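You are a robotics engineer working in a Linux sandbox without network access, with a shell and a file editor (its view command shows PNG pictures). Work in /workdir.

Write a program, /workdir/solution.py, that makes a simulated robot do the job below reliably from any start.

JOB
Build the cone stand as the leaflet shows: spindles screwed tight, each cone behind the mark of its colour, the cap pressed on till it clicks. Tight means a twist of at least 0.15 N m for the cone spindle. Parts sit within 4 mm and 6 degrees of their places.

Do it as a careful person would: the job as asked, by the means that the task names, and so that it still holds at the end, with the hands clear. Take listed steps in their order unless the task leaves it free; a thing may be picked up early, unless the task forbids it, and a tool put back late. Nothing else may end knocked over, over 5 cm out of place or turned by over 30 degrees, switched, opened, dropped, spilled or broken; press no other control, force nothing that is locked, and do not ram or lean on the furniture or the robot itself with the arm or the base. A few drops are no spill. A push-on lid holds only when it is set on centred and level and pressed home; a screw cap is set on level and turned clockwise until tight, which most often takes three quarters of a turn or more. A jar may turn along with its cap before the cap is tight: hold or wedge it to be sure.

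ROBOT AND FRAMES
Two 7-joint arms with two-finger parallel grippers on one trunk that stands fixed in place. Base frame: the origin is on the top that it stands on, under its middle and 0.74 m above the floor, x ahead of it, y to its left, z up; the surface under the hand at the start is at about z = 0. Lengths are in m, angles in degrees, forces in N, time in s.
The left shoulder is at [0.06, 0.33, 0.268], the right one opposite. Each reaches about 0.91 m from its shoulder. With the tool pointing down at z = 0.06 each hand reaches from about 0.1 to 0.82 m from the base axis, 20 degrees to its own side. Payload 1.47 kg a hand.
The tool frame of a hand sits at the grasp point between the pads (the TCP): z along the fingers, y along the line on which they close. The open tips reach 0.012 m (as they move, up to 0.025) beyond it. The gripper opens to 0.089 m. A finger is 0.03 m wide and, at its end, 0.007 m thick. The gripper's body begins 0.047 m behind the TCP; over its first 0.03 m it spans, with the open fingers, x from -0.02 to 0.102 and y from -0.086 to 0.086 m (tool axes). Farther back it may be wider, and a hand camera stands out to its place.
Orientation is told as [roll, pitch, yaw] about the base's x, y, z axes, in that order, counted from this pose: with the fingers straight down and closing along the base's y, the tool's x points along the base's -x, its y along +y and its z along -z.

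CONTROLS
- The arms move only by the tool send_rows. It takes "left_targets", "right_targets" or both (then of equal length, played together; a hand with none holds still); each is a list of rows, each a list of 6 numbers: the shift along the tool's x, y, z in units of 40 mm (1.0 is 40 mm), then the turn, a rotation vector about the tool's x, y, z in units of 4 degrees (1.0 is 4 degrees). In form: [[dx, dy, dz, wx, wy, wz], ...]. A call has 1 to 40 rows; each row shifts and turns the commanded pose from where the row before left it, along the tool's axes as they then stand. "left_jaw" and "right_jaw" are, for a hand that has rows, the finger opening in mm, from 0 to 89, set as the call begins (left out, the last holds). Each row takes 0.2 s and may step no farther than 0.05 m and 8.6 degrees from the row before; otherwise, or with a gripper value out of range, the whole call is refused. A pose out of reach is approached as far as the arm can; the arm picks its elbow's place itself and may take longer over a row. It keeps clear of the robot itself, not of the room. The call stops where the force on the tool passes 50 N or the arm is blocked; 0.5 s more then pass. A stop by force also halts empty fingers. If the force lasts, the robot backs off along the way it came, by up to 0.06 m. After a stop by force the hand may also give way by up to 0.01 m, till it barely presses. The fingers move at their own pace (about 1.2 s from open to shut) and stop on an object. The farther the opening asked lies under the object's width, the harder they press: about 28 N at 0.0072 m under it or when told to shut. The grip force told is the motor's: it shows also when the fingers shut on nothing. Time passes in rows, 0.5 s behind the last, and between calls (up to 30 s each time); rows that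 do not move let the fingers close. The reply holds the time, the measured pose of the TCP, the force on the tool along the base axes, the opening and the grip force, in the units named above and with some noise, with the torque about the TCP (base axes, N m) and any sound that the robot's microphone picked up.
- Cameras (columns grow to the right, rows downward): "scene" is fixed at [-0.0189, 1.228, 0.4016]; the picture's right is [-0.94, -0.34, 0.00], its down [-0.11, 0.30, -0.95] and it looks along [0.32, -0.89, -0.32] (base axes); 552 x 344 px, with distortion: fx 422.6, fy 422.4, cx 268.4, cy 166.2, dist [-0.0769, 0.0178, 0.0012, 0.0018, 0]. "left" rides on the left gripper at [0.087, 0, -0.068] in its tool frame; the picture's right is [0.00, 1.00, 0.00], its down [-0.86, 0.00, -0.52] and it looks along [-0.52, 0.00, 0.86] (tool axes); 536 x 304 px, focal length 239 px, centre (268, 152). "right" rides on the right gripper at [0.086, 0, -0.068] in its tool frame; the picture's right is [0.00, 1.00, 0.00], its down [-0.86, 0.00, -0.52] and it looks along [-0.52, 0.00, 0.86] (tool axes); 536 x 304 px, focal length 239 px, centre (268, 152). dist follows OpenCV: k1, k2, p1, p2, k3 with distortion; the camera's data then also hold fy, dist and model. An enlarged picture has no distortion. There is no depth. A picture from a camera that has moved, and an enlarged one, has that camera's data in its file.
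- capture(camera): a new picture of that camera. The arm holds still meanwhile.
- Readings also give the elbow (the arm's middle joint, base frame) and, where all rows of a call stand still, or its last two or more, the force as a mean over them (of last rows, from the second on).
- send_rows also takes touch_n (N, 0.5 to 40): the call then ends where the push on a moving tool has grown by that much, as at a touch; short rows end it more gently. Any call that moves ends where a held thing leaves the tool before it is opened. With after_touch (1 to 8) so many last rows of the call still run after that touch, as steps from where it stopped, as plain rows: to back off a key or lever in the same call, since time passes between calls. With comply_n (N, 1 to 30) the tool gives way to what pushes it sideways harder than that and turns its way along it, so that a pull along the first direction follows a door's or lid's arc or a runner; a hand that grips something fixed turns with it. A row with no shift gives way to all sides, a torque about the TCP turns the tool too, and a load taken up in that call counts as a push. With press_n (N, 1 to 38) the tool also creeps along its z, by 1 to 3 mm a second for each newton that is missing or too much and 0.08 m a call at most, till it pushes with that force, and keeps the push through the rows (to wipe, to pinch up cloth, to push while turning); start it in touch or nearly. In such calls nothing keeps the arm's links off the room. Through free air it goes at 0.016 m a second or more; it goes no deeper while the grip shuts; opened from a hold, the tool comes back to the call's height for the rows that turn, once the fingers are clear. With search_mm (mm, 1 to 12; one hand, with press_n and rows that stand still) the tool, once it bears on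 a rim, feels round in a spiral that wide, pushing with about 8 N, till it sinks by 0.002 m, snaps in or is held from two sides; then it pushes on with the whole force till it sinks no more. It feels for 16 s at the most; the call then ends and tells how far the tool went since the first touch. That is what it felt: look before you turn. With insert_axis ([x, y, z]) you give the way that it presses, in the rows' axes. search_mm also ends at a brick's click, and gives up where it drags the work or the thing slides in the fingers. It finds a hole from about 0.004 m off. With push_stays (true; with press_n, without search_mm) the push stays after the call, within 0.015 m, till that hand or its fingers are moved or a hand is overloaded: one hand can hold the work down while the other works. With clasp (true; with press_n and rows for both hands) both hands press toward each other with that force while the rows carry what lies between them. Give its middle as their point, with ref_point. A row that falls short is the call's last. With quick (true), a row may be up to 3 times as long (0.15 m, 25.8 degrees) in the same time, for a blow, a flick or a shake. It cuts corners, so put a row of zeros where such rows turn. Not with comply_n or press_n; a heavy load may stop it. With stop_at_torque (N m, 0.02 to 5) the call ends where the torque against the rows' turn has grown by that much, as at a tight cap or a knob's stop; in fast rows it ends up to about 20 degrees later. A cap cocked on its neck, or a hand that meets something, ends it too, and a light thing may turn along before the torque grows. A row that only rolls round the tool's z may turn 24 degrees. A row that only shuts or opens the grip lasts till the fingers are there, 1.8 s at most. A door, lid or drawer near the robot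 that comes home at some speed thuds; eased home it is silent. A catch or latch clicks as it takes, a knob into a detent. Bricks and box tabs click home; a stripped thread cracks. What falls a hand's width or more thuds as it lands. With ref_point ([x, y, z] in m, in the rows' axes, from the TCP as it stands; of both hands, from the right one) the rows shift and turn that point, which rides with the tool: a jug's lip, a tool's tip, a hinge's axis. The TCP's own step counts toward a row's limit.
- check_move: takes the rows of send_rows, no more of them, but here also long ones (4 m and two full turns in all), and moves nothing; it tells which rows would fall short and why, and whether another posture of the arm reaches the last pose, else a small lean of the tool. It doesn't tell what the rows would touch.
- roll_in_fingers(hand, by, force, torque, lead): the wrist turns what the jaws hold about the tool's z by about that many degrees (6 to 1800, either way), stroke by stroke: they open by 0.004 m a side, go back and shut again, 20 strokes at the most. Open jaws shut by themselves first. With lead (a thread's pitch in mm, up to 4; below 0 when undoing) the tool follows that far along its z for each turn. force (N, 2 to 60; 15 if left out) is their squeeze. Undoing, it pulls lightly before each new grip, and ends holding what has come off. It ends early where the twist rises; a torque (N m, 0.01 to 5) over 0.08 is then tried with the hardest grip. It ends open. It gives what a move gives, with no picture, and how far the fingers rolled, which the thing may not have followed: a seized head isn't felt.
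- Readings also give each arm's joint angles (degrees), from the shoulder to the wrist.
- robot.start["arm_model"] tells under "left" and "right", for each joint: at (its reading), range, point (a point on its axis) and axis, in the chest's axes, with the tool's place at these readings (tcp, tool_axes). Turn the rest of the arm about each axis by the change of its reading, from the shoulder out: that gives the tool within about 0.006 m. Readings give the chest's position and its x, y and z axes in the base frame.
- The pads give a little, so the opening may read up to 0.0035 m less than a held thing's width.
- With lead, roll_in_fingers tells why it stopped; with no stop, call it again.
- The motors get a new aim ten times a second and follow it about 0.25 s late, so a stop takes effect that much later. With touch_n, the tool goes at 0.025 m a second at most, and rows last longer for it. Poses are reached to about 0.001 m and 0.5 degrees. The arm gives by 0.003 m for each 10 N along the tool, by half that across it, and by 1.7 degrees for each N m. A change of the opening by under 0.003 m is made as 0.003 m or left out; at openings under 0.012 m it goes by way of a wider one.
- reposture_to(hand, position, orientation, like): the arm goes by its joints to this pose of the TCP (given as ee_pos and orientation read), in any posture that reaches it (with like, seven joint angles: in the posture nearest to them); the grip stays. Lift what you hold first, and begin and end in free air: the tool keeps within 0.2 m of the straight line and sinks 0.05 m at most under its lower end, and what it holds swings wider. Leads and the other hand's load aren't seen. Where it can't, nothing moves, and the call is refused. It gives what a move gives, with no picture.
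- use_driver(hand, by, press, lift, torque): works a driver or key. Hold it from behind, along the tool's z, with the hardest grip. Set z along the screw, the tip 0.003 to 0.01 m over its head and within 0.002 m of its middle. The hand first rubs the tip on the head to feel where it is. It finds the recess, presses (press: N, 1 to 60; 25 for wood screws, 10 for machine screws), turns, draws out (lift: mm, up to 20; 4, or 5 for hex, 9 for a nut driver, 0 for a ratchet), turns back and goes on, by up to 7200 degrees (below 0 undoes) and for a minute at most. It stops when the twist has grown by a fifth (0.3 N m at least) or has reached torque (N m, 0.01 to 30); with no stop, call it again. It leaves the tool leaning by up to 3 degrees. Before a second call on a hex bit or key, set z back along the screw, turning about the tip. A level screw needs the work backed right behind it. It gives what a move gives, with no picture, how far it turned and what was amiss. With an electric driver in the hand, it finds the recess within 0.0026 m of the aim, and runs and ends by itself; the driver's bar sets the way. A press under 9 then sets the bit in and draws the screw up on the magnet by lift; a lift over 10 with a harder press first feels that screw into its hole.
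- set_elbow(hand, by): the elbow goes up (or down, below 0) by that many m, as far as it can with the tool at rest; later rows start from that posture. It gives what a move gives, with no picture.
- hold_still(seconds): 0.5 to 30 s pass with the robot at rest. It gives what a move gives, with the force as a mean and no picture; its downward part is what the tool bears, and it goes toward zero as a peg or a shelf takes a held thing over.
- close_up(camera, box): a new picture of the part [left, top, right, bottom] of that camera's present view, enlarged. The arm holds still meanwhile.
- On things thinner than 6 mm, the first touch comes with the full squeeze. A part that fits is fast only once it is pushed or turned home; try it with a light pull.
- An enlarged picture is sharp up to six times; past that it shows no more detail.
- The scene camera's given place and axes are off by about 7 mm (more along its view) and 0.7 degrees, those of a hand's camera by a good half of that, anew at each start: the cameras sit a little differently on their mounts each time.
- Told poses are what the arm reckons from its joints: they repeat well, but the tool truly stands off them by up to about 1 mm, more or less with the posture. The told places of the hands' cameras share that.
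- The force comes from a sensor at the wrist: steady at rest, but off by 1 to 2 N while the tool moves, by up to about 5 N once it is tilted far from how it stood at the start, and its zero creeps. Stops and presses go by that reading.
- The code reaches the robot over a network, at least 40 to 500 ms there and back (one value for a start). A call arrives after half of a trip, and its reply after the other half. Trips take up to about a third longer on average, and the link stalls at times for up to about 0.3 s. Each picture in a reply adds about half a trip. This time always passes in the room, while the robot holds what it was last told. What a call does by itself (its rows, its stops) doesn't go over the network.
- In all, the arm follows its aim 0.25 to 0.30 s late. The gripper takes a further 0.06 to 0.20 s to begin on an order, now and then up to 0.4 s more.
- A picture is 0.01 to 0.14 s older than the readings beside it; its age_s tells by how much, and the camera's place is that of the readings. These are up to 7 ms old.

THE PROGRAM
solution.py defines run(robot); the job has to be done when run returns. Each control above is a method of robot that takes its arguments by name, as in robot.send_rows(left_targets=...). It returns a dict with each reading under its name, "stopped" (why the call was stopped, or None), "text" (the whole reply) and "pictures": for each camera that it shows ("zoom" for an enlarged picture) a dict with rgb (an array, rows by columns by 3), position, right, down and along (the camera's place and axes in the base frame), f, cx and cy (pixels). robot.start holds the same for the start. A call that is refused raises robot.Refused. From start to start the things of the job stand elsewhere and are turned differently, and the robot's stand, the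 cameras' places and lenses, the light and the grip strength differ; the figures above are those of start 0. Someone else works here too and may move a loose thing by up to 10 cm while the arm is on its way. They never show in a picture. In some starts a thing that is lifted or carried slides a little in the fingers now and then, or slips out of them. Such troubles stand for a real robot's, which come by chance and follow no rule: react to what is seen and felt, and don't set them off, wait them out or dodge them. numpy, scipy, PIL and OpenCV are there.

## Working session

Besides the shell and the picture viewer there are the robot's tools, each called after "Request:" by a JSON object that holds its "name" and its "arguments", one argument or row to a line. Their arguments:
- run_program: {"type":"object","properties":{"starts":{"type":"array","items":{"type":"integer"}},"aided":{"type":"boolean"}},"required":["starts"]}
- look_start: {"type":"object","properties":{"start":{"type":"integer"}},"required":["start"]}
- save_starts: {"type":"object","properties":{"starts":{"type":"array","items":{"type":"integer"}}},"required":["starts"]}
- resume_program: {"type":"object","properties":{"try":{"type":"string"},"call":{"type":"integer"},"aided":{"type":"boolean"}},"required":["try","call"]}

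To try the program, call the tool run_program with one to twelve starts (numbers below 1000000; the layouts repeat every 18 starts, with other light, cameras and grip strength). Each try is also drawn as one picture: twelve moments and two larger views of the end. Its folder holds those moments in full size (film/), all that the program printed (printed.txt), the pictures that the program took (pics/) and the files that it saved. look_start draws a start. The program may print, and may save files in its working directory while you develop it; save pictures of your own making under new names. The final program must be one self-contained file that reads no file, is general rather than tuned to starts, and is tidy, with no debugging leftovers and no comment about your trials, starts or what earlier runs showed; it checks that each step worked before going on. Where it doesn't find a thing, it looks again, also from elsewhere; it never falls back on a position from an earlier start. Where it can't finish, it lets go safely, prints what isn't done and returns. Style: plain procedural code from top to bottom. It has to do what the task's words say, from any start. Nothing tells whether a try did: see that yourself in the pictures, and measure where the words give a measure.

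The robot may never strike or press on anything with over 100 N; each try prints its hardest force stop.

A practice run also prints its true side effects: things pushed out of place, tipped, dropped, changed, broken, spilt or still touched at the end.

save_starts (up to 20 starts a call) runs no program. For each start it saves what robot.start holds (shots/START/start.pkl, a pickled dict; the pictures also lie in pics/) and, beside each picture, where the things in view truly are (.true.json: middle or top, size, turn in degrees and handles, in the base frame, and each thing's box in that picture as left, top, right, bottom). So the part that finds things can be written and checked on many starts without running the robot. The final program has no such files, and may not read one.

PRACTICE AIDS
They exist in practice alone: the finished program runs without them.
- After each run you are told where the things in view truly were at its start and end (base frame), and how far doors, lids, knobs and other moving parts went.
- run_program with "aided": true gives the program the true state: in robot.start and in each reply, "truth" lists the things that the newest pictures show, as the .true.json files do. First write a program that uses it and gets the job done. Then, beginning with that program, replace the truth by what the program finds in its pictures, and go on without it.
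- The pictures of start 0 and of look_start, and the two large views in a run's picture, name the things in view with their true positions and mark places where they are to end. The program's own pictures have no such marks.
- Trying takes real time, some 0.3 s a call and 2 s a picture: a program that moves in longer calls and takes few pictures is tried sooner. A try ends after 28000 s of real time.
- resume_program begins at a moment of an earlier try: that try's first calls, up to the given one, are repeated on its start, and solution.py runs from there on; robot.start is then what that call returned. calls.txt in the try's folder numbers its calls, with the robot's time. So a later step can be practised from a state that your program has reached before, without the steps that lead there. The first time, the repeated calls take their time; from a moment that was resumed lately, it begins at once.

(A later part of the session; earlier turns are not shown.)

```bash
cd /workdir && cat src/60_plan.py | sed -n 1,200p; cat dev/build.sh
```

```text
# ---------------------------------------------------------------- choosing grasps

TILTS = (0, 10, 20, 30, 37, 45, 55, 65, 75, 90, 105, 120, 135, 143, 150, 160, 170, 180)
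DEPTHS = (0.011, 0.008, 0.0055, 0.003, 0.001, -0.001)


def hold(frame, width, rank, depths=DEPTHS, margins=(0.008, 0.004)):
    """A place for the fingers on a thing: how far their tips may go past it, and the room to leave at each side."""
    return SimpleNamespace(frame=frame @ DOWN, width=width / 1000, rank=rank, depths=depths, margins=margins)


def holds_round(width, heights, spin):
    """Holds across a thing's axis, at these heights (in mm) and all round it."""
    return [hold(shift(z=height / 1000) @ turn(z=angle), width, rank)
            for rank, height in enumerate(heights) for angle in range(0, 360, spin)]


def grip(width, upright, tumbled=(), spin=20, slant=45):
    """A thing's holds when it is upright and when it has tumbled, and how far the hand may slant at it."""
    return SimpleNamespace(upright=holds_round(width, upright, spin), tumbled=holds_round(width, tumbled, spin),
                           spin=spin, slant=slant)


GRIPS = {"dish": grip(24, [10], slant=25),
         "spindle": grip(22, [73], [45, 62, 28, 10]),
         "red cone": grip(52, [132], [95, 120, 70]),
         "yellow cone": grip(52, [132], [95, 120, 70]),
         "lower pole": grip(16, [126, 138], [100, 75, 125, 50, 25, 140, 10], spin=90),
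         "upper pole": grip(16, [120], [95, 70, 120, 50], spin=90),
         "bar": grip(24, [13], spin=180, slant=25),
         "cap": grip(25, [13], [9, 6, 12])}
GRIPS["bar"].tumbled += [
    hold(shift(x / 1000, 0, 0.008) @ turn(x=side) @ turn(z=spin) @ shift(z=(across if side % 180 else 16) / 2000),
         16 if side % 180 else across, abs(x) / 30, [0.007], [0.004])
    for x, across in ((0, 24), (32, 12), (-32, 12), (58, 12), (-58, 12))
    for side in range(0, 360, 90) for spin in (0, 180)]
GRIPS["cap"].tumbled += [hold(shift(z=0.009) @ turn(x=side), 18, 5) for side in (90, -90)]
# Attitudes from which a part that has tumbled drops into a rest nearer to upright.
TIPPED = {"bar": [turn(x=45), turn(x=-45)], "cap": [turn(y=25), turn(y=112)]}
BACK_OFF = 0.085


def padded_hand(opening):
    spheres = hand_balls(opening).copy()
    spheres[spheres[:, 3] > 0.01, 3] += 0.004
    return spheres


def hand_room(pose, opening, width, room, own):
    """The least room round the hand at a grasp or a release, and on its ways there and away."""
    opened, back = padded_hand(opening), pose @ shift(z=-BACK_OFF)
    least = min(clearance(moved_balls(pose, opened), room + own), clearance(moved_balls(pose, hand_balls(width)), room))
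    for way, obstacles in (((pose, back), room + own), ((back, raised(back, 0.2), 0.02), room),
                           ((pose, raised(pose, 0.2)), room)):
        if least > 0:
            least = min(least, clearance(moved_balls(line_of(*way), opened), obstacles))
    return least


def stance(hand, pose, hover, things):
    """How awkward the arm is at the pose, and its joint angles at the hover before it; None if it cannot.

    A pose like one at which something has gone wrong counts as more awkward.
    """
    found = postures(hand, pose)
    if not len(found):
        return None
    cost = awkwardness(found) + np.abs(found[:, 6]) / 200
    body = moved_balls(pose, HAND_BODY[HAND_BODY[:, 2] > -0.16])
    room = things + solids([TABLE, MAST, state.arms[other(hand)].column] + state.bulges)
    for k in np.argsort(cost)[:24:3]:
        links = arm_balls(hand, found[k])
        if clearance(links, room) < 0.015 or ball_clearance(body, links[:12]) < 0.005:
            continue
        ways = [posture(hand, away, found[k]) for away in (hover, pose @ shift(z=-BACK_OFF))]
        if all(way is not None and np.abs(way - found[k]).max() < 60
               and clearance(arm_balls(hand, way), room) > 0.012 for way in ways):
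            setbacks = sum(is_like(tried, pose, 0.02, angle) for tried in state.tried for angle in (15, 50, 181))
            return SimpleNamespace(cost=cost[k] + setbacks, angles=ways[0])
    return None


def surroundings(thing):
    """The other things, the same with the robot's fixed parts, and all of that with the table."""
    things = solids([t for t in standing_things() if t is not thing])
    return things, things + solids(fixtures()), things + solids(fixtures() + [TABLE])


def crowding(pose, opening, others):
    return 3 * max(0, 1 - clearance(moved_balls(pose, padded_hand(opening)), others) / 0.012)


def grasps_by(thing, holds, steepest):
    """The ways to take the thing by these holds with the hand no more slanted than that."""
    things, others, room = surroundings(thing)
    own, found = solids([thing]), []
    for place, tilt in itertools.product(holds, {*TILTS, *np.negative(TILTS[:-1])}):
        frame = place.frame @ turn(y=tilt)
        world = thing.pose @ frame
        slant, roll = lean(world @ DOWN), np.degrees(np.arcsin(min(abs(world[2, 1]), 1)))
        if slant > steepest + 0.5 or roll > (25 if GRIPS[thing.kind].spin < 90 else 50):
            continue
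        for margin, depth in itertools.product(place.margins, place.depths):
            if depth * abs(np.sin(np.radians(tilt))) + 0.012 * abs(np.cos(np.radians(tilt))) < 0.0028:
                continue
            grasp, opening = frame @ shift(z=depth - finger_tip(place.width)), place.width + 2 * margin
            pose = thing.pose @ grasp
            if hand_room(pose, opening, place.width, room, own) < 0.0012:
                continue
            cost = slant / 30 + roll / 10 + place.rank * 0.4 + (margin < 0.008) + crowding(pose, opening, others)
            arm = stance(state.main, pose, pose @ shift(z=-BACK_OFF), things)
            if arm:
                found.append(SimpleNamespace(grasp=grasp, width=place.width, opening=opening, tilt=tilt,
                                             angles=arm.angles, cost=cost + arm.cost,
                                             may_fit=thing.kind not in TIPPED or holds is GRIPS[thing.kind].upright))
            break
    return found


def pickups(thing):
    """Every way to take hold of the thing where it is, the best first."""
    spec = GRIPS[thing.kind]
    found = grasps_by(thing, spec.upright, spec.slant + lean(thing.pose)) if lean(thing.pose) < 30 else []
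    if lean(thing.pose) >= 30 or (not found and not is_on_table(thing)):
        found = grasps_by(thing, spec.tumbled, 56)
    return sorted(found, key=lambda pickup: pickup.cost)


def is_on_table(thing):
    """Tells whether the thing rests on the table and leans on nothing."""
    return (abs(apply(thing.pose, corners(thing))[:, 2].min()) < 0.002
            and any(abs(lean(thing.pose) - lean(attitude)) < 4 for attitude in RESTS[thing.kind]))


def best_transfer(thing, choices, goals, rise):
    """The best of the pickups with which the thing can be set down at one of the goal poses, or None."""
    things, others, room = surroundings(thing)
    best, known = None, {}
    for pickup, goal in itertools.product(choices, goals):
        if best and pickup.cost >= best.cost:
            break
        if lean(goal) > 10 and thing.kind != "bar":
            goal = goal @ turn(z=-heading(pickup.grasp[:, 2]))
        pose = goal @ pickup.grasp
        key = (pickup.opening, *(pose[:3].ravel() * 2000).round())
        if key not in known:
            known[key] = None
            if lean(pose @ DOWN) < 70 and hand_room(pose, pickup.opening, pickup.width, room, []) > 0.0012:
                known[key] = stance(state.main, pose, raised(pose, rise), things)
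        if known[key]:
            cost = pickup.cost + known[key].cost + crowding(pose, pickup.opening, others) + lean(pose @ DOWN) / 60
            if not best or cost < best.cost:
                best = SimpleNamespace(pickup=pickup, goal=goal, rise=rise, angles=known[key].angles, cost=cost)
    return best


def spot_costs(thing, spots):
    """For places on the table: how poor each is, the room round it, and how far it lies beyond the kit's area."""
    others = surroundings(thing)[1]
    room = np.array([min(clearance(np.array([[*spot, 0.01, 0]]), others, 0.12) + 0.04,
                         clearance(np.array([[*spot, 0.15, 0]]), others, 0.16)) for spot in spots])
    radius = norm(spots - state.arms[state.main].shoulder[:2], axis=1)
    beyond = beyond_kit(spots)
    return (0.16 - room + np.maximum(np.abs(radius - 0.37) - 0.07, 0) + 3 * np.maximum(beyond, 0)) / 0.03, room, beyond


def open_spots(thing):
    """Bare places on the table among the kit's parts, those with most room and in easy reach first."""
    low, high = state.area.min_bound, state.area.max_bound
    spots = np.mgrid[low[0]:high[0]:0.02, low[1]:high[1]:0.02].reshape(2, -1).T
    cost, room, beyond = spot_costs(thing, spots)
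    chosen = []
    for k in np.argsort(cost + norm(spots - middle(thing)[:2], axis=1) / 0.2):
        if room[k] > 0.08 and beyond[k] < 0 and all(norm(spots[k] - spot) > 0.07 for spot in chosen):
            chosen.append(spots[k])
    return chosen[:6]


def righting_cost(thing, pose):
    """How much trouble is left till the thing, set down at this pose, stands upright."""
    further = 6 * (lean(pose) > 140)
    if thing.kind == "bar":
        return 4 + further
    things, others, _ = surroundings(thing)
    grasp = shift(*middle(new_thing(thing.kind, pose))[:2], 0.03) @ turn(z=heading(pose[:, 2])) @ DOWN @ turn(y=30)
    arm = stance(state.main, grasp, grasp @ shift(z=-BACK_OFF), things)
    return further + (arm.cost + 3 * crowding(grasp, 0.04, others) + 3 if arm else 20)


def plan_rollover(bar, choices):
    """A bar on its back is tipped onto its side on the emptied rack, where the hand has room to lean; or None."""
    goals = [raised(rack.pose, top(rack)) @ turn(z=yaw) @ on_table("bar", turn(x=angle))
             for rack in all_of("rack") for yaw in (0, 180) for angle in (128, -128)]
    plan = part_at("upper pole", 0) and best_transfer(bar, choices, goals, 0.04)
    if plan:
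        plan.tips = True
    return plan


def plan_detour(thing, choices, rested):
#!/bin/bash
# usage: build.sh final | build.sh dev [extra files...]   (RESUME=path for a resumed run)
cd /workdir
if [ "$1" = final ]; then cat src/*.py > solution.py
else shift; { cat src/*.py; echo "RESUME = '$RESUME'"; cat "$@" /dev/null; cat dev/wrap.py; cat dev/post.py 2>/dev/null; } > solution.py; fi
python3 -c "import ast;ast.parse(open('/workdir/solution.py').read())" && wc -l solution.py
```

```bash
cd /workdir && for d in runs/02[3-7]_start*; do s=${d##*start}; if [ $((s % 18)) = 8 ]; then echo "== $d"; grep -c "" $d/printed.txt; grep -i "trouble" $d/printed.txt | cut -c1-120 | head -12; fi; done; sed -n 1,80p dev/wrap.py; cat src/70_handle.py | sed -n 1,110p
```

```text
== runs/023_start98
6
Trouble: the dish slipped out of the fingers.
Trouble: the fingers cannot get behind the dish.
Trouble: the fingers cannot get behind the dish.
Trouble: the right hand did not get where it should (out of reach).
Trouble: the yellow cone slipped out of the fingers.
Trouble: the red cone slipped out of the fingers.
== runs/024_start116
3
Trouble: no clear way for the right hand.
== runs/026_start134
4
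Trouble: the dish is not where it was.
Trouble: the right hand did not get where it should (out of reach).
== runs/027_start152
7
Trouble: the right hand did not get where it should (out of reach).
Trouble: the dish slipped out of the fingers.
Trouble: the right hand did not get where it should (out of reach).
Trouble: the yellow cone slipped out of the fingers.
Trouble: the yellow cone slipped out of the fingers.
Trouble: the lower pole slipped out of the fingers.
Trouble: the bar slipped out of the fingers.


# ======================= development wrapper (not part of the final program) =======================
import os, pickle, time, traceback, json, glob, copy, sys
np.set_printoptions(precision=4, suppress=True, linewidth=220)
DEV = SimpleNamespace(calls=0, views=[], truth=None, log=None, t0=time.time(), shots=0)
def say(*a):
    DEV.log.write(' '.join(str(x) for x in a) + '\n'); DEV.log.flush()
def mm(v): return np.round(np.asarray(v, float) * 1000, 1)
def prt(*a):
    say('PRINT', *a); sys.stdout.write(' '.join(str(x) for x in a) + '\n')
print = prt
_act = act
def act(control, **k):
    DEV.calls += 1
    hand = k.get('hand') or k.get('camera') or ('left' if 'left_targets' in k else 'right' if 'right_targets' in k else getattr(state, 'main', 'left'))
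    short = {a: (len(b) if a.endswith('targets') else np.round(b, 3).tolist() if a != 'like' else np.round(b).astype(int).tolist()) for a, b in k.items() if a not in ('hand', 'camera', 'box', 'position', 'orientation')}
    try: r = _act(control, **k)
    except Failed as e:
        say(f'#{DEV.calls} {control} {short} REFUSED {e}'); raise
    if r.get('truth') is not None: DEV.truth = r['truth']
    extra = ' | '.join(l for l in r['text'].split('\n') if l.strip() and not l.startswith(('time_s', 'left_', 'right_', 'chest', 'left joints', 'right joints', 'truth')))
    if 'left_ee_pos' in r:
        say(f"#{DEV.calls} t{r['time_s']:.0f} {control[:6]} {hand[0]} {str(short).replace(hand + '_', '').replace(chr(39), '')} p{mm(r[hand + '_ee_pos'])} F{r[hand + '_contact_force']} M{r[hand + '_moment']} g{r[hand + '_finger_gap'] * 1e3:.1f}", ('q' + str(joints(hand).round().astype(int)).replace('  ', ' ')), 'STOP ' + r['stopped'] if r['stopped'] else '', extra[:400])
    elif control == 'check_move' and 'every row' not in extra: say(f'#{DEV.calls} check', extra[:400])
    return r
_new_view = new_view
def new_view(hand, picture):
    v = _new_view(hand, picture); v.n = len(DEV.views)
    DEV.views.append(v.n)
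    pickle.dump(dict(hand=hand, tool=v.tool, f=v.f, rgb=np.asarray(picture['rgb']), centre=v.centre, robot=v.robot, mount=state.mounts[hand], call=DEV.calls,
                     truth=DEV.truth, things=[(t.kind, t.pose, t.lost, bool(t.carrier)) for t in state.things], gap=gap(hand), load=state.loads[hand] and (state.loads[hand].thing.kind, state.loads[hand].grasp)), open(f'v{v.n:03d}.pkl', 'wb'))
    return v
def overlay(thing, view, sighting, text):
    im = np.ascontiguousarray(view.rgb.astype(np.uint8)[:, :, ::-1])
    o = outline(thing, view)
    for p in project(view, apply(thing.pose, o.points)): cv2.circle(im, (int(p[0] * 8), int(p[1] * 8)), 8, (255, 0, 255), -1, cv2.LINE_AA, 3)
    close = np.abs(sighting.misses) < max(1, 0.0007 / sighting.pixel)
    for p in project(view, apply(thing.pose, sighting.points[close])): cv2.circle(im, (int(p[0] * 8), int(p[1] * 8)), 8, (0, 255, 0), -1, cv2.LINE_AA, 3)
    cv2.putText(im, text, (3, 14), 0, .45, (0, 0, 0), 3); cv2.putText(im, text, (3, 14), 0, .45, (255, 255, 255), 1)
    cv2.imwrite(f'o{DEV.shots:03d}.jpg', im); DEV.shots += 1
_match = match
def match(thing, view, frame, spread, span=None):
    before = thing.pose
    s = _match(thing, view, frame, spread, span)
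    if view.f > 250 or state.loads[view.hand]:
        d = inv(frame) @ thing.pose @ inv(before) @ frame
        say(f'   match o{DEV.shots} v{view.n} {thing.kind} sup {s.support:.2f} n {s.shown} share {s.share:.2f} d {mm(d[:3, 3])} {rotation_vector(d).round(1)} at {mm(thing.pose[:3, 3])}')
        overlay(thing, view, s, f'o{DEV.shots} v{view.n} {thing.kind} {s.support:.2f}')
    return s
def checkpoint(tag):
    keep = {k: v for k, v in vars(state).items() if k not in ('robot', 'reading')}
    pickle.dump((keep, DEV.calls), open(f'c{DEV.calls:03d}.pkl', 'wb'))
    say(f'CHECKPOINT {DEV.calls} {tag} real {time.time() - DEV.t0:.0f}')
def wrap(name, before=None, after=None):
    inner = globals()[name]
    def outer(*a, **k):
        if before: before(*a, **k)
        r = inner(*a, **k)
        if after: after(r, *a, **k)
        return r
    globals()[name] = outer
wrap('pick', lambda t, p: say('PLAN pick', t.kind, state.main, 'tilt', p.tilt, 'cost', round(p.cost, 1), 'at', mm(t.pose[:3, 3]), 'lean', round(lean(t.pose)), p.angles.round()))
wrap('set_down', lambda h, p: say('DETOUR to', mm(p.goal[:3, 3]), 'lean', round(lean(p.goal)), 'cost', round(p.cost, 1), p.angles.round()))
wrap('shove', lambda t, p: say('PLAN shove', t.kind, 'cost', round(p.cost, 1), mm(p.start[:3, 3]), mm(p.end[:3, 3]), 'lean', round(lean(p.start @ DOWN)), p.angles.round()))
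wrap('do_step', None, lambda r, k, s: checkpoint('done ' + k))
wrap('survey', None, lambda r: checkpoint('surveyed'))
wrap('tighten', lambda s: checkpoint('before tighten'))
wrap('press_home', lambda s: checkpoint('before press'))
wrap('let_go', lambda h: say('   seated', state.loads[h].thing.kind, mm(state.loads[h].thing.pose[:3, 3]), 'lean', round(lean(state.loads[h].thing.pose), 1)))
wrap('find_again', None, lambda r, t: say('NOTE found', t.kind, mm(t.pose[:3, 3]), 'lean', round(lean(t.pose))))
wrap('pull_tight', None, lambda r, h, s: say('NOTE twist', round(s.twist, 3)))
wrap('reach_for', lambda t, p: say('PLAN reach tilt', p.tilt, 'cost', round(p.cost, 1), p.angles.round()))
wrap('sweep', None, lambda r, *a: say('   stroke', r))
_match_resting = match_resting
def match_resting(thing, view, span=0.012):
    s = _match_resting(thing, view, span)
    if span == 0.004 and view.f < 250: say('NOTE inspect', view.n, thing.kind, 'sup', round(s.support, 2), 'share', round(s.share, 2), mm(thing.pose[:3, 3]))
    return s
_hops = hops
# ---------------------------------------------------------------- taking and setting down

def look_at(hand, thing, span):
    """Measures a resting thing anew. If it is not where it was, it counts as lost."""
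    before = thing.pose
    sighting = match_resting(thing, take(hand, features(thing)), span)
    if sighting.shown < 20:
        thing.pose = before
    elif sighting.support < 0.4:
        thing.pose, thing.lost = before, True
        raise Failed("the %s is not where it was" % thing.kind)


def pick(thing, pickup):
    """Takes hold of the thing, looking at it again on the way down, and lifts it clear."""
    hand, planned = state.main, middle(thing)
    state.tried.append(thing.pose @ pickup.grasp)
    travel(hand, thing.pose @ pickup.grasp @ shift(z=-BACK_OFF), pickup.angles)
    set_jaw(hand, pickup.opening)
    if notice_changes(take(hand)):
        raise Failed("something has been moved")
    look_at(hand, thing, 0.012)
    if norm(middle(thing) - planned) > 0.005:
        state.tried.pop()
        raise Failed("the %s has shifted" % thing.kind)
    if not can_move(hand, thing.pose @ pickup.grasp):
        raise Failed("the arm cannot come at the %s that way" % thing.kind)

    state.retreats[hand] = tcp(hand)
    for back, step in ((0.045, 0.005), (0, 0.003)):
        goal = thing.pose @ pickup.grasp @ shift(z=-back)
        if not creep(hand, goal, step):
            raise Failed("the fingers met something on the way to the %s" % thing.kind)
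        seen = thing.pose
        look_at(hand, thing, 0.004)
        if not back and apart(seen, thing.pose) > 0.002:
            move(hand, thing.pose @ pickup.grasp, 0.002, touch_n=5)
    set_jaw(hand, 0)
    if abs(gap(hand) - pickup.width) > 0.006:
        set_jaw(hand, pickup.opening)
        thing.lost = True
        raise Failed("the fingers did not close on the %s" % thing.kind)

    # The pads centre the thing and square it up, all but its pitch between them.
    pads = shift(z=finger_tip(gap(hand)) - 0.008)
    off = inv(thing.pose @ pickup.grasp @ pads) @ tcp(hand) @ pads
    grasp = pickup.grasp @ pads @ shift(off[0, 3], 0, off[2, 3]) @ turn(y=rotation_vector(off)[1]) @ inv(pads)
    state.loads[hand] = SimpleNamespace(**{**vars(pickup), "grasp": grasp, "cost": 0},
                                        thing=thing, rested=thing.pose, tries=0)
    taken, state.retreats[hand] = tcp(hand), None
    if move(hand, raised(taken, 0.04), 0.005, touch_n=15)["stopped"]:
        move(hand, taken, 0.003, touch_n=15)
        let_go(hand)
        thing.lost = True
        raise Failed("the %s does not come up freely" % thing.kind)
    state.tried.pop()


def measure_load(hand):
    """Finds how the held thing sits between the fingers now. Tells whether it could be made out."""
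    load = state.loads[hand]
    thing, before = load.thing, load.thing.pose
    pads = tcp(hand) @ shift(z=finger_tip(gap(hand)) - 0.008)
    view, best = take(hand, features(thing), 0.015), None
    for spread, span in (([0.0007, 0.0002, 0.0004, 0.2, 0.6, 0.2], [0.001, 0, 0, 0, 0, 0]),
                         ([0.003, 0.0003, 0.003, 0.7, 4, 0.5], [0.006, 0, 0.006, 0, 6, 0]),
                         ([0.008, 0.0005, 0.010, 1.5, 12, 1], [0.012, 0, 0.018, 0, 20, 0])):
        thing.pose = before
        sighting = match(thing, view, pads, spread, span)
        if not best or sighting.support > best.support + 0.07:
            best = sighting
        if best.support > 0.9:
            break
    thing.pose = best.pose if best.support > 0.45 else before
    load.grasp = inv(thing.pose) @ tcp(hand)
    return best.support > 0.45


def lower(hand, by, push=3):
    """Goes down, slowly at the end, till it has come that far or pushes with that force. Tells which."""
    start = state.aims[hand]
    slow = raised(start, -max(0, by - 0.011))
    poses = line_of(start, slow, 0.003)[1:] + line_of(slow, raised(start, -by), 0.001)[1:]
    return bool(send(hand, poses, touch_n=push)["stopped"])


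def let_go(hand):
    load, state.loads[hand] = state.loads[hand], None
    set_jaw(hand, load.opening)
    state.retreats[hand] = tcp(hand) @ shift(z=-BACK_OFF)


def retreat(hand):
    """Draws the hand back from where it worked. A held thing that will not come along is let go."""
    load, pose = state.loads[hand], state.retreats[hand]
    if pose is None:
        return
    if load and move(hand, pose, 0.003, touch_n=6)["stopped"]:
        load.thing.lost = True
        let_go(hand)
    pose, state.retreats[hand] = state.retreats[hand], None
    move_freely(hand, pose, step=0.015)


def set_down(hand, plan):
    """Sets the held thing on a bare place of the table."""
    load = state.loads[hand]
    thing = load.thing
    state.tried.append(plan.goal @ load.grasp)
    travel(hand, raised(plan.goal @ load.grasp, plan.rise), plan.angles)
```

```bash
cd /workdir && cp solution.py tmp/solution_final_run028.py && rm -rf tmp/src_run028 && cp -r src tmp/src_run028 && cat dev/post.py 2>/dev/null | head -20; sed -n 80,140p dev/wrap.py; dev/build.sh dev
```

```text
_hops = hops
def hops(hand, goal, entry):
    for sunk in _hops(hand, goal, entry):
        say('   rim' , mm((state.loads[hand].thing.pose - goal)[:2, 3]), 'sunk', mm(sunk), force(hand))
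        yield sunk
def layout_of(start):
    return int(np.argmin([norm(np.r_[d['left_ee_pos'], d['right_ee_pos']] - np.r_[start['left_ee_pos'], start['right_ee_pos']]) for d in (pickle.load(open(f'/workdir/shots/{s}/start.pkl', 'rb')) for s in range(18))]))
def restore(robot):
    keep, DEV.calls = pickle.load(open(RESUME, 'rb'))
    vars(state).update(keep); state.robot = robot; state.reading = robot.start
    for t in state.things:
        t.pieces = SHAPES[t.kind]
    state.tried = getattr(state, 'tried', []); state.bulges = getattr(state, 'bulges', [])
    for arm in state.arms.values(): arm.column.pieces = COLUMN
    if 'left_ee_pos' not in robot.start: act('hold_still', seconds=0.5)
_run = run
def run(robot):
    DEV.log = open('log.txt', 'w')
    try:
        if RESUME:
            restore(robot); resumed()
        else: _run(robot)
    except Exception:
        say(traceback.format_exc()); sys.stdout.write(traceback.format_exc())
    finally:
        say('END real', round(time.time() - DEV.t0), 'calls', DEV.calls, 'views', len(DEV.views))
2463 solution.py
```

Request:
{"name": "run_program", "arguments": {
  "starts": [1020,1021,1022,1023,1024,1025,1016,1034,1052,1070,1088,1036],
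  "aided": false
}}

```text
start 1020: the program ran to its end; ended at 988 s after 598 calls; force stops 0; side effects: none; picture: runs/029_start1020/film.png
truly, at the start (base frame, m): cone dish middle [0.146, 0.704, 0.007], turned 106.0 degrees; thread cone middle [0.382, 0.453, 0.084], turned -20.0 degrees; cone dish middle [0.436, 0.805, 0.007], turned 126.0 degrees; thread cone middle [0.395, 0.596, 0.084], turned -165.0 degrees; lower pole middle [0.385, 0.325, 0.087], turned -90.0 degrees; upper pole middle [0.385, 0.235, 0.094], turned -90.0 degrees; thread guide bar middle [0.362, 0.122, 0.008], turned 17.0 degrees; cone spindle middle [0.254, 0.235, 0.01], turned 145.0 degrees; cone spindle middle [0.332, 0.24, 0.01], turned 99.0 degrees; pole cap middle [0.149, 0.218, 0.009], turned -35.0 degrees; leaflet middle [0.607, 0.482, 0.133], turned -96.0 degrees; base foam middle [0.29, -0.095, 0.012], turned 0.0 degrees; cone stand base middle [0.225, 0.45, 0.026], turned -90.0 degrees; latex layer middle [0.29, -0.183, 0.012], turned 0.0 degrees; pocket spring middle [0.355, -0.274, 0.05], turned 70.0 degrees
truly, at the end (base frame, m): cone dish middle [0.224, 0.365, 0.025], turned 43.0 degrees; thread cone middle [0.226, 0.536, 0.105], turned -3.0 degrees; cone dish middle [0.225, 0.536, 0.025], turned 124.0 degrees; thread cone middle [0.225, 0.365, 0.105], turned 168.0 degrees; lower pole middle [0.225, 0.45, 0.093], turned 0.0 degrees; upper pole middle [0.225, 0.45, 0.222], turned -90.0 degrees; thread guide bar middle [0.225, 0.45, 0.288], turned 89.0 degrees; pole cap middle [0.225, 0.45, 0.305], turned 114.0 degrees
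The spindle is tight at 0.28 N m.
The spindle is tight at 0.31 N m.

start 1021: the program ran to its end; ended at 1073 s after 605 calls; force stops 0; side effects: none; picture: runs/029_start1021/film.png
truly, at the start (base frame, m): cone dish middle [0.061, 0.763, 0.007], turned -124.0 degrees; thread cone middle [0.416, 0.425, 0.084], turned -9.0 degrees; cone dish middle [0.3, 0.8, 0.007], turned -43.0 degrees; thread cone middle [0.4, 0.567, 0.084], turned 30.0 degrees; lower pole middle [0.385, 0.325, 0.087], turned -90.0 degrees; upper pole middle [0.385, 0.235, 0.094], turned -90.0 degrees; thread guide bar middle [0.159, 0.088, 0.008], turned -88.0 degrees; cone spindle middle [0.247, 0.21, 0.01], turned 83.0 degrees; cone spindle middle [0.343, 0.25, 0.01], turned -88.0 degrees; pole cap middle [0.292, 0.234, 0.009], turned 2.0 degrees; leaflet middle [0.613, 0.417, 0.133], turned -95.0 degrees; base foam middle [0.29, -0.095, 0.012], turned 0.0 degrees; cone stand base middle [0.225, 0.45, 0.026], turned -90.0 degrees; latex layer middle [0.29, -0.183, 0.012], turned 0.0 degrees; pocket spring middle [0.355, -0.274, 0.05], turned 70.0 degrees
truly, at the end (base frame, m): cone dish middle [0.225, 0.366, 0.025], turned 151.0 degrees; thread cone middle [0.226, 0.536, 0.105], turned 30.0 degrees; cone dish middle [0.225, 0.536, 0.025], turned -62.0 degrees; thread cone middle [0.226, 0.366, 0.105], turned -2.0 degrees; lower pole middle [0.225, 0.451, 0.093], turned 0.0 degrees; upper pole middle [0.225, 0.45, 0.222], turned -90.0 degrees; thread guide bar middle [0.225, 0.45, 0.288], turned 90.0 degrees; pole cap middle [0.225, 0.45, 0.305], turned 114.0 degrees
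The spindle is tight at 0.21 N m.
The spindle is tight at 0.22 N m.

start 1022: the program ran to its end; ended at 1252 s after 829 calls; force stops 0; side effects: none; picture: runs/029_start1022/film.png
truly, at the start (base frame, m): cone dish middle [0.207, 0.676, 0.007], turned -51.0 degrees; thread cone middle [0.412, 0.376, 0.084], turned 92.0 degrees; cone dish middle [0.415, 0.738, 0.007], turned -67.0 degrees; thread cone middle [0.414, 0.506, 0.084], turned 60.0 degrees; lower pole middle [0.385, 0.275, 0.087], turned -90.0 degrees; upper pole middle [0.385, 0.185, 0.094], turned -90.0 degrees; thread guide bar middle [0.22, 0.09, 0.008], turned 11.0 degrees; cone spindle middle [0.228, 0.207, 0.048], turned 29.0 degrees; cone spindle middle [0.297, 0.171, 0.048], turned -12.0 degrees; leaflet middle [0.618, 0.387, 0.133], turned -92.0 degrees; cone stand base middle [0.225, 0.4, 0.026], turned -90.0 degrees; base foam middle [0.29, -0.145, 0.012], turned 0.0 degrees; latex layer middle [0.29, -0.233, 0.012], turned 0.0 degrees
truly, at the end (base frame, m): cone dish middle [0.225, 0.314, 0.025], turned -105.0 degrees; thread cone middle [0.225, 0.486, 0.105], turned 135.0 degrees; cone dish middle [0.225, 0.485, 0.025], turned -63.0 degrees; thread cone middle [0.226, 0.315, 0.105], turned 12.0 degrees; lower pole middle [0.225, 0.4, 0.093], turned -90.0 degrees; upper pole middle [0.225, 0.401, 0.222], turned -90.0 degrees; thread guide bar middle [0.225, 0.4, 0.288], turned 89.0 degrees; pole cap middle [0.225, 0.401, 0.305], turned -152.0 degrees
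The spindle is tight at 0.26 N m.
The spindle is tight at 0.23 N m.
Trouble: the bar is not where it was.
Trouble: no clear way for the left hand.
Trouble: no click was heard.
Trouble: no click was heard.
Trouble: no click was heard.
Trouble: no click was heard.
Trouble: no click was heard.
Trouble: no click was heard.
Trouble: no click was heard.
Trouble: no click was heard.
Trouble: no click was heard.
Trouble: no click was heard.
Trouble: no click was heard.
Trouble: no click was heard.
Not done: the cap.

start 1023: the program ran to its end; ended at 1173 s after 871 calls; force stops 0; side effects: none; picture: runs/029_start1023/film.png
truly, at the start (base frame, m): cone dish middle [0.109, 0.684, 0.007], turned -100.0 degrees; thread cone middle [0.375, 0.414, 0.084], turned -105.0 degrees; cone dish middle [0.393, 0.767, 0.007], turned -145.0 degrees; thread cone middle [0.375, 0.56, 0.084], turned 25.0 degrees; lower pole middle [0.385, 0.325, 0.087], turned -90.0 degrees; upper pole middle [0.385, 0.235, 0.094], turned -90.0 degrees; thread guide bar middle [0.247, 0.142, 0.008], turned -176.0 degrees; cone spindle middle [0.231, 0.25, 0.01], turned -151.0 degrees; cone spindle middle [0.329, 0.204, 0.048], turned 20.0 degrees; pole cap middle [0.194, 0.192, 0.009], turned -22.0 degrees; base foam middle [0.29, -0.095, 0.012], turned 0.0 degrees; leaflet middle [0.575, 0.406, 0.133], turned -84.0 degrees; latex layer middle [0.29, -0.183, 0.012], turned 0.0 degrees; cone stand base middle [0.225, 0.45, 0.026], turned -90.0 degrees; pocket spring middle [0.355, -0.274, 0.05], turned 70.0 degrees
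truly, at the end (base frame, m): cone dish middle [0.225, 0.364, 0.025], turned -125.0 degrees; thread cone middle [0.226, 0.536, 0.105], turned -80.0 degrees; cone dish middle [0.224, 0.535, 0.025], turned -150.0 degrees; thread cone middle [0.226, 0.365, 0.105], turned 7.0 degrees; lower pole middle [0.225, 0.45, 0.093], turned 0.0 degrees; upper pole middle [0.226, 0.451, 0.222], turned -90.0 degrees; thread guide bar middle [0.226, 0.45, 0.288], turned -91.0 degrees; pole cap middle [0.226, 0.451, 0.305], turned 106.0 degrees
The spindle is tight at 0.24 N m.
The spindle is tight at 0.29 N m.
Trouble: no click was heard.
Trouble: no click was heard.
Trouble: no click was heard.
Trouble: no click was heard.
Trouble: no click was heard.
Trouble: no click was heard.
Trouble: no click was heard.
Trouble: no click was heard.
Trouble: no click was heard.
Trouble: no click was heard.
Trouble: no click was heard.
Trouble: no click was heard.
Not done: the cap.

start 1024: the program ran to its end; ended at 1131 s after 630 calls; force stops 0; side effects: none; picture: runs/029_start1024/film.png
truly, at the start (base frame, m): cone dish middle [0.163, 0.726, 0.007], turned 134.0 degrees; thread cone middle [0.383, 0.429, 0.084], turned -3.0 degrees; cone dish middle [0.388, 0.741, 0.007], turned 95.0 degrees; thread cone middle [0.382, 0.568, 0.084], turned 39.0 degrees; lower pole middle [0.385, 0.325, 0.087], turned -90.0 degrees; upper pole middle [0.385, 0.235, 0.094], turned -90.0 degrees; thread guide bar middle [0.399, 0.143, 0.008], turned 146.0 degrees; cone spindle middle [0.248, 0.258, 0.01], turned -23.0 degrees; cone spindle middle [0.321, 0.259, 0.01], turned 54.0 degrees; pole cap middle [0.176, 0.216, 0.009], turned 3.0 degrees; base foam middle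 [0.29, -0.095, 0.012], turned 0.0 degrees; latex layer middle [0.29, -0.183, 0.012], turned 0.0 degrees; cone stand base middle [0.225, 0.45, 0.026], turned -90.0 degrees; pocket spring middle [0.355, -0.274, 0.05], turned 70.0 degrees
truly, at the end (base frame, m): cone dish middle [0.224, 0.365, 0.025], turned 110.0 degrees; thread cone middle [0.225, 0.537, 0.105], turned 40.0 degrees; cone dish middle [0.224, 0.535, 0.025], turned 85.0 degrees; thread cone middle [0.225, 0.365, 0.105], turned 25.0 degrees; lower pole middle [0.224, 0.45, 0.093], turned 0.0 degrees; upper pole middle [0.224, 0.45, 0.222], turned 90.0 degrees; thread guide bar middle [0.224, 0.45, 0.288], turned -90.0 degrees; pole cap middle [0.224, 0.45, 0.305], turned 123.0 degrees
Trouble: the dish is not where it was.
The spindle is tight at 0.23 N m.
The spindle is tight at 0.23 N m.
Trouble: the upper pole slipped out of the fingers.

start 1025: the program ran to its end; ended at 1925 s after 1015 calls; force stops 0; side effects: none; picture: runs/029_start1025/film.png
truly, at the start (base frame, m): cone dish middle [0.1, 0.729, 0.007], turned 20.0 degrees; thread cone middle [0.364, 0.37, 0.084], turned 2.0 degrees; cone dish middle [0.38, 0.666, 0.007], turned 154.0 degrees; thread cone middle [0.403, 0.509, 0.084], turned 34.0 degrees; lower pole middle [0.385, 0.275, 0.087], turned -90.0 degrees; upper pole middle [0.385, 0.185, 0.094], turned -90.0 degrees; thread guide bar middle [0.042, 0.159, 0.008], turned -9.0 degrees; cone spindle middle [0.226, 0.203, 0.048], turned -10.0 degrees; cone spindle middle [0.309, 0.178, 0.01], turned -129.0 degrees; pole cap middle [0.082, 0.23, 0.009], turned -29.0 degrees; base foam middle [0.29, -0.145, 0.012], turned 0.0 degrees; cone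 stand base middle [0.225, 0.4, 0.026], turned -90.0 degrees; latex layer middle [0.29, -0.233, 0.012], turned 0.0 degrees; leaflet middle [0.61, 0.36, 0.133], turned -89.0 degrees; pocket spring middle [0.355, -0.324, 0.05], turned 70.0 degrees
truly, at the end (base frame, m): cone dish middle [0.257, 0.488, 0.025], turned -26.0 degrees; thread cone middle [0.259, 0.486, 0.105], turned 24.0 degrees; cone dish middle [0.234, 0.319, 0.025], turned -154.0 degrees; thread cone middle [0.236, 0.317, 0.105], turned -3.0 degrees; lower pole middle [0.245, 0.403, 0.093], turned -8.0 degrees; upper pole middle [0.245, 0.404, 0.222], turned -98.0 degrees; thread guide bar middle [0.246, 0.404, 0.288], turned 82.0 degrees; pole cap middle [0.245, 0.404, 0.305], turned 137.0 degrees
Trouble: the dish slipped out of the fingers.
Trouble: the dish jams above its place.
Trouble: the dish slipped out of the fingers.
Trouble: the dish slipped out of the fingers.
Trouble: the fingers met something on the way to the dish.
Trouble: something has been moved.
The spindle is tight at 0.23 N m.
The spindle is tight at 0.23 N m.
Trouble: the lower pole slipped out of the fingers.
Trouble: the bar slipped out of the fingers.
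Trouble: no clear way for the left hand.
Trouble: no clear way for the left hand.
Trouble: no clear way for the left hand.
Trouble: the fingers met something on the way to the bar.
Trouble: the fingers met something on the way to the bar.
Trouble: the arm cannot come at the bar that way.
Trouble: no clear way for the left hand.
Trouble: no clear way for the left hand.
Trouble: no clear way for the left hand.
Trouble: the upper pole is not where it was.

start 1016: the program ran to its end; ended at 1006 s after 613 calls; force stops 0; side effects: none; picture: runs/029_start1016/film.png
truly, at the start (base frame, m): cone dish middle [0.155, 0.216, 0.007], turned -88.0 degrees; thread cone middle [0.407, -0.18, 0.084], turned -14.0 degrees; cone dish middle [0.399, 0.136, 0.007], turned -99.0 degrees; thread cone middle [0.407, -0.04, 0.084], turned -163.0 degrees; lower pole middle [0.385, -0.275, 0.087], turned -90.0 degrees; upper pole middle [0.385, -0.365, 0.094], turned -90.0 degrees; thread guide bar middle [0.186, -0.532, 0.008], turned 34.0 degrees; cone spindle middle [0.254, -0.362, 0.01], turned 149.0 degrees; cone spindle middle [0.205, -0.414, 0.048], turned 22.0 degrees; pole cap middle [0.109, -0.258, 0.009], turned 29.0 degrees; leaflet middle [0.603, -0.12, 0.133], turned -95.0 degrees; base foam middle [0.29, -0.695, 0.012], turned 0.0 degrees; latex layer middle [0.29, -0.783, 0.012], turned 0.0 degrees; cone stand base middle [0.225, -0.15, 0.026], turned -90.0 degrees; pocket spring middle [0.355, -0.874, 0.05], turned 70.0 degrees
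truly, at the end (base frame, m): cone dish middle [0.225, -0.064, 0.025], turned -100.0 degrees; thread cone middle [0.226, -0.063, 0.105], turned 2.0 degrees; cone dish middle [0.225, -0.235, 0.025], turned -129.0 degrees; thread cone middle [0.227, -0.235, 0.105], turned -157.0 degrees; lower pole middle [0.225, -0.15, 0.093], turned 0.0 degrees; upper pole middle [0.226, -0.15, 0.222], turned 0.0 degrees; thread guide bar middle [0.226, -0.15, 0.288], turned -91.0 degrees; pole cap middle [0.226, -0.15, 0.305], turned 69.0 degrees
Trouble: the dish is not where it was.
Trouble: the right hand did not get where it should (out of reach).
Trouble: the right hand did not get where it should (out of reach).
Trouble: no clear way for the right hand.
Trouble: the right hand did not get where it should (out of reach).
The spindle is tight at 0.26 N m.
The spindle is tight at 0.26 N m.

start 1034: the program ran to its end; ended at 1104 s after 600 calls; force stops 0; side effects: none; picture: runs/029_start1034/film.png
truly, at the start (base frame, m): cone dish middle [0.155, 0.216, 0.007], turned -88.0 degrees; thread cone middle [0.407, -0.18, 0.084], turned -14.0 degrees; cone dish middle [0.399, 0.136, 0.007], turned -99.0 degrees; thread cone middle [0.407, -0.04, 0.084], turned -163.0 degrees; lower pole middle [0.385, -0.275, 0.087], turned -90.0 degrees; upper pole middle [0.385, -0.365, 0.094], turned -90.0 degrees; thread guide bar middle [0.186, -0.532, 0.008], turned 34.0 degrees; cone spindle middle [0.254, -0.362, 0.01], turned 149.0 degrees; cone spindle middle [0.205, -0.414, 0.048], turned 22.0 degrees; pole cap middle [0.109, -0.258, 0.009], turned 29.0 degrees; leaflet middle [0.603, -0.12, 0.133], turned -95.0 degrees; cone stand base middle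 [0.225, -0.15, 0.026], turned -90.0 degrees; base foam middle [0.29, -0.695, 0.012], turned 0.0 degrees; latex layer middle [0.29, -0.783, 0.012], turned 0.0 degrees; pocket spring middle [0.355, -0.874, 0.05], turned 70.0 degrees
truly, at the end (base frame, m): cone dish middle [0.224, -0.064, 0.025], turned -93.0 degrees; thread cone middle [0.225, -0.064, 0.105], turned 40.0 degrees; cone dish middle [0.224, -0.235, 0.025], turned -122.0 degrees; thread cone middle [0.226, -0.234, 0.105], turned -175.0 degrees; upper pole middle [0.225, -0.15, 0.222], turned 0.0 degrees; thread guide bar middle [0.225, -0.15, 0.288], turned -90.0 degrees; pole cap middle [0.225, -0.15, 0.305], turned -50.0 degrees
Trouble: the right hand did not get where it should (out of reach).
Trouble: the right hand did not get where it should (out of reach).
Trouble: no clear way for the right hand.
Trouble: the right hand did not get where it should (out of reach).
The spindle is tight at 0.27 N m.
Trouble: the spindle slipped out of the fingers.
The spindle is tight at 0.22 N m.
Trouble: the right hand did not get where it should (out of reach).
Trouble: the right hand did not get where it should (out of reach).

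start 1052: the program ran to its end; ended at 1237 s after 712 calls; force stops 0; side effects: none; picture: runs/029_start1052/film.png
truly, at the start (base frame, m): cone dish middle [0.155, 0.216, 0.007], turned -88.0 degrees; thread cone middle [0.407, -0.18, 0.084], turned -14.0 degrees; cone dish middle [0.399, 0.136, 0.007], turned -99.0 degrees; thread cone middle [0.407, -0.04, 0.084], turned -163.0 degrees; lower pole middle [0.385, -0.275, 0.087], turned -90.0 degrees; upper pole middle [0.385, -0.365, 0.094], turned -90.0 degrees; thread guide bar middle [0.186, -0.532, 0.008], turned 34.0 degrees; cone spindle middle [0.254, -0.362, 0.01], turned 149.0 degrees; cone spindle middle [0.205, -0.414, 0.048], turned 22.0 degrees; pole cap middle [0.109, -0.258, 0.009], turned 29.0 degrees; leaflet middle [0.603, -0.12, 0.133], turned -95.0 degrees; cone stand base middle [0.225, -0.15, 0.026], turned -90.0 degrees; base foam middle [0.29, -0.695, 0.012], turned 0.0 degrees; latex layer middle [0.29, -0.783, 0.012], turned 0.0 degrees; pocket spring middle [0.355, -0.874, 0.05], turned 70.0 degrees; pocket spring middle [0.355, -0.958, 0.05], turned 0.0 degrees
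truly, at the end (base frame, m): cone dish middle [0.225, -0.064, 0.025], turned -94.0 degrees; thread cone middle [0.225, -0.064, 0.105], turned 21.0 degrees; cone dish middle [0.224, -0.235, 0.025], turned -127.0 degrees; thread cone middle [0.225, -0.234, 0.105], turned -172.0 degrees; thread guide bar middle [0.225, -0.15, 0.288], turned -91.0 degrees; pole cap middle [0.225, -0.15, 0.305], turned 28.0 degrees
Trouble: the right hand did not get where it should (out of reach).
Trouble: the right hand did not get where it should (out of reach).
Trouble: no clear way for the right hand.
Trouble: the right hand did not get where it should (out of reach).
Trouble: no clear way for the right hand.
The spindle is tight at 0.23 N m.
The spindle is tight at 0.23 N m.
Trouble: the lower pole slipped out of the fingers.
Trouble: the lower pole jams above its place.
Trouble: the lower pole has slid between the fingers, or its place has shifted.
Trouble: the lower pole has slid between the fingers, or its place has shifted.

start 1070: the program ran to its end; ended at 1175 s after 673 calls; force stops 0; side effects: none; picture: runs/029_start1070/film.png
truly, at the start (base frame, m): cone dish middle [0.155, 0.216, 0.007], turned -88.0 degrees; thread cone middle [0.407, -0.18, 0.084], turned -14.0 degrees; cone dish middle [0.399, 0.136, 0.007], turned -99.0 degrees; thread cone middle [0.407, -0.04, 0.084], turned -163.0 degrees; lower pole middle [0.385, -0.275, 0.087], turned -90.0 degrees; upper pole middle [0.385, -0.365, 0.094], turned -90.0 degrees; thread guide bar middle [0.186, -0.532, 0.008], turned 34.0 degrees; cone spindle middle [0.254, -0.362, 0.01], turned 149.0 degrees; cone spindle middle [0.205, -0.414, 0.048], turned 22.0 degrees; pole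 cap middle [0.109, -0.258, 0.009], turned 29.0 degrees; leaflet middle [0.603, -0.12, 0.133], turned -95.0 degrees; base foam middle [0.29, -0.695, 0.012], turned 0.0 degrees; latex layer middle [0.29, -0.783, 0.012], turned 0.0 degrees; cone stand base middle [0.225, -0.15, 0.026], turned -90.0 degrees; pocket spring middle [0.355, -0.874, 0.05], turned 70.0 degrees
truly, at the end (base frame, m): cone dish middle [0.224, -0.065, 0.025], turned -96.0 degrees; thread cone middle [0.225, -0.064, 0.105], turned 46.0 degrees; cone dish middle [0.224, -0.236, 0.025], turned -128.0 degrees; thread cone middle [0.225, -0.235, 0.105], turned -172.0 degrees; lower pole middle [0.225, -0.15, 0.093], turned 0.0 degrees; upper pole middle [0.225, -0.15, 0.222], turned 90.0 degrees; thread guide bar middle [0.226, -0.15, 0.288], turned -91.0 degrees; pole cap middle [0.225, -0.15, 0.305], turned 30.0 degrees
Trouble: the right hand did not get where it should (out of reach).
Trouble: the right hand did not get where it should (out of reach).
Trouble: no clear way for the right hand.
Trouble: the right hand did not get where it should (out of reach).
The spindle is tight at 0.25 N m.
Trouble: the spindle slipped out of the fingers.
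The spindle is tight at 0.27 N m.
Trouble: the upper pole slipped out of the fingers.

start 1088: the program ran to its end; ended at 948 s after 598 calls; force stops 0; side effects: none; picture: runs/029_start1088/film.png
truly, at the start (base frame, m): cone dish middle [0.155, 0.216, 0.007], turned -88.0 degrees; thread cone middle [0.407, -0.18, 0.084], turned -14.0 degrees; cone dish middle [0.399, 0.136, 0.007], turned -99.0 degrees; thread cone middle [0.407, -0.04, 0.084], turned -163.0 degrees; lower pole middle [0.385, -0.275, 0.087], turned -90.0 degrees; upper pole middle [0.385, -0.365, 0.094], turned -90.0 degrees; thread guide bar middle [0.186, -0.532, 0.008], turned 34.0 degrees; cone spindle middle [0.254, -0.362, 0.01], turned 149.0 degrees; cone spindle middle [0.205, -0.414, 0.048], turned 22.0 degrees; leaflet middle [0.603, -0.12, 0.133], turned -95.0 degrees; base foam middle [0.29, -0.695, 0.012], turned 0.0 degrees; latex layer middle [0.29, -0.783, 0.012], turned 0.0 degrees; pocket spring middle [0.355, -0.874, 0.05], turned 70.0 degrees; cone stand base middle [0.225, -0.15, 0.026], turned -90.0 degrees
truly, at the end (base frame, m): cone dish middle [0.224, -0.065, 0.025], turned -96.0 degrees; thread cone middle [0.225, -0.064, 0.105], turned 18.0 degrees; cone dish middle [0.226, -0.235, 0.025], turned -120.0 degrees; thread cone middle [0.226, -0.233, 0.105], turned -175.0 degrees; lower pole middle [0.225, -0.15, 0.093], turned 0.0 degrees; upper pole middle [0.224, -0.149, 0.222], turned 0.0 degrees; thread guide bar middle [0.225, -0.149, 0.288], turned -91.0 degrees; pole cap middle [0.224, -0.149, 0.305], turned 75.0 degrees
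Trouble: the dish slipped out of the fingers.
Trouble: the right hand did not get where it should (out of reach).
Trouble: the right hand did not get where it should (out of reach).
Trouble: no clear way for the right hand.
Trouble: the right hand did not get where it should (out of reach).
The spindle is tight at 0.22 N m.
The spindle is tight at 0.24 N m.
Trouble: the lower pole has slid between the fingers, or its place has shifted.
Trouble: the lower pole has slid between the fingers, or its place has shifted.
Trouble: the right hand did not get where it should (out of reach).
Trouble: the right hand did not get where it should (out of reach).

start 1036: the program ran to its end; ended at 877 s after 536 calls; force stops 0; side effects: none; picture: runs/029_start1036/film.png
truly, at the start (base frame, m): cone dish middle [0.09, 0.084, 0.007], turned -130.0 degrees; thread cone middle [0.393, -0.065, 0.084], turned 41.0 degrees; cone dish middle [0.219, 0.199, 0.007], turned 170.0 degrees; thread cone middle [0.301, 0.03, 0.084], turned 65.0 degrees; lower pole middle [0.467, -0.134, 0.087], turned -45.0 degrees; upper pole middle [0.53, -0.198, 0.094], turned -45.0 degrees; thread guide bar middle [0.596, -0.335, 0.008], turned 55.0 degrees; cone spindle middle [0.423, -0.273, 0.01], turned -102.0 degrees; cone spindle middle [0.495, -0.251, 0.01], turned -41.0 degrees; pole cap middle [0.288, -0.386, 0.009], turned 27.0 degrees; leaflet middle [0.549, 0.066, 0.133], turned -48.0 degrees; cone stand base middle [0.265, -0.159, 0.026], turned -45.0 degrees
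truly, at the end (base frame, m): cone dish middle [0.325, -0.219, 0.025], turned 172.0 degrees; thread cone middle [0.204, -0.097, 0.105], turned 55.0 degrees; cone dish middle [0.204, -0.099, 0.025], turned 152.0 degrees; thread cone middle [0.326, -0.219, 0.105], turned -7.0 degrees; lower pole middle [0.265, -0.158, 0.093], turned -135.0 degrees; upper pole middle [0.265, -0.159, 0.222], turned -46.0 degrees; thread guide bar middle [0.265, -0.159, 0.288], turned -46.0 degrees; pole cap middle [0.265, -0.159, 0.305], turned -9.0 degrees
The spindle is tight at 0.27 N m.
The spindle is tight at 0.25 N m.
```

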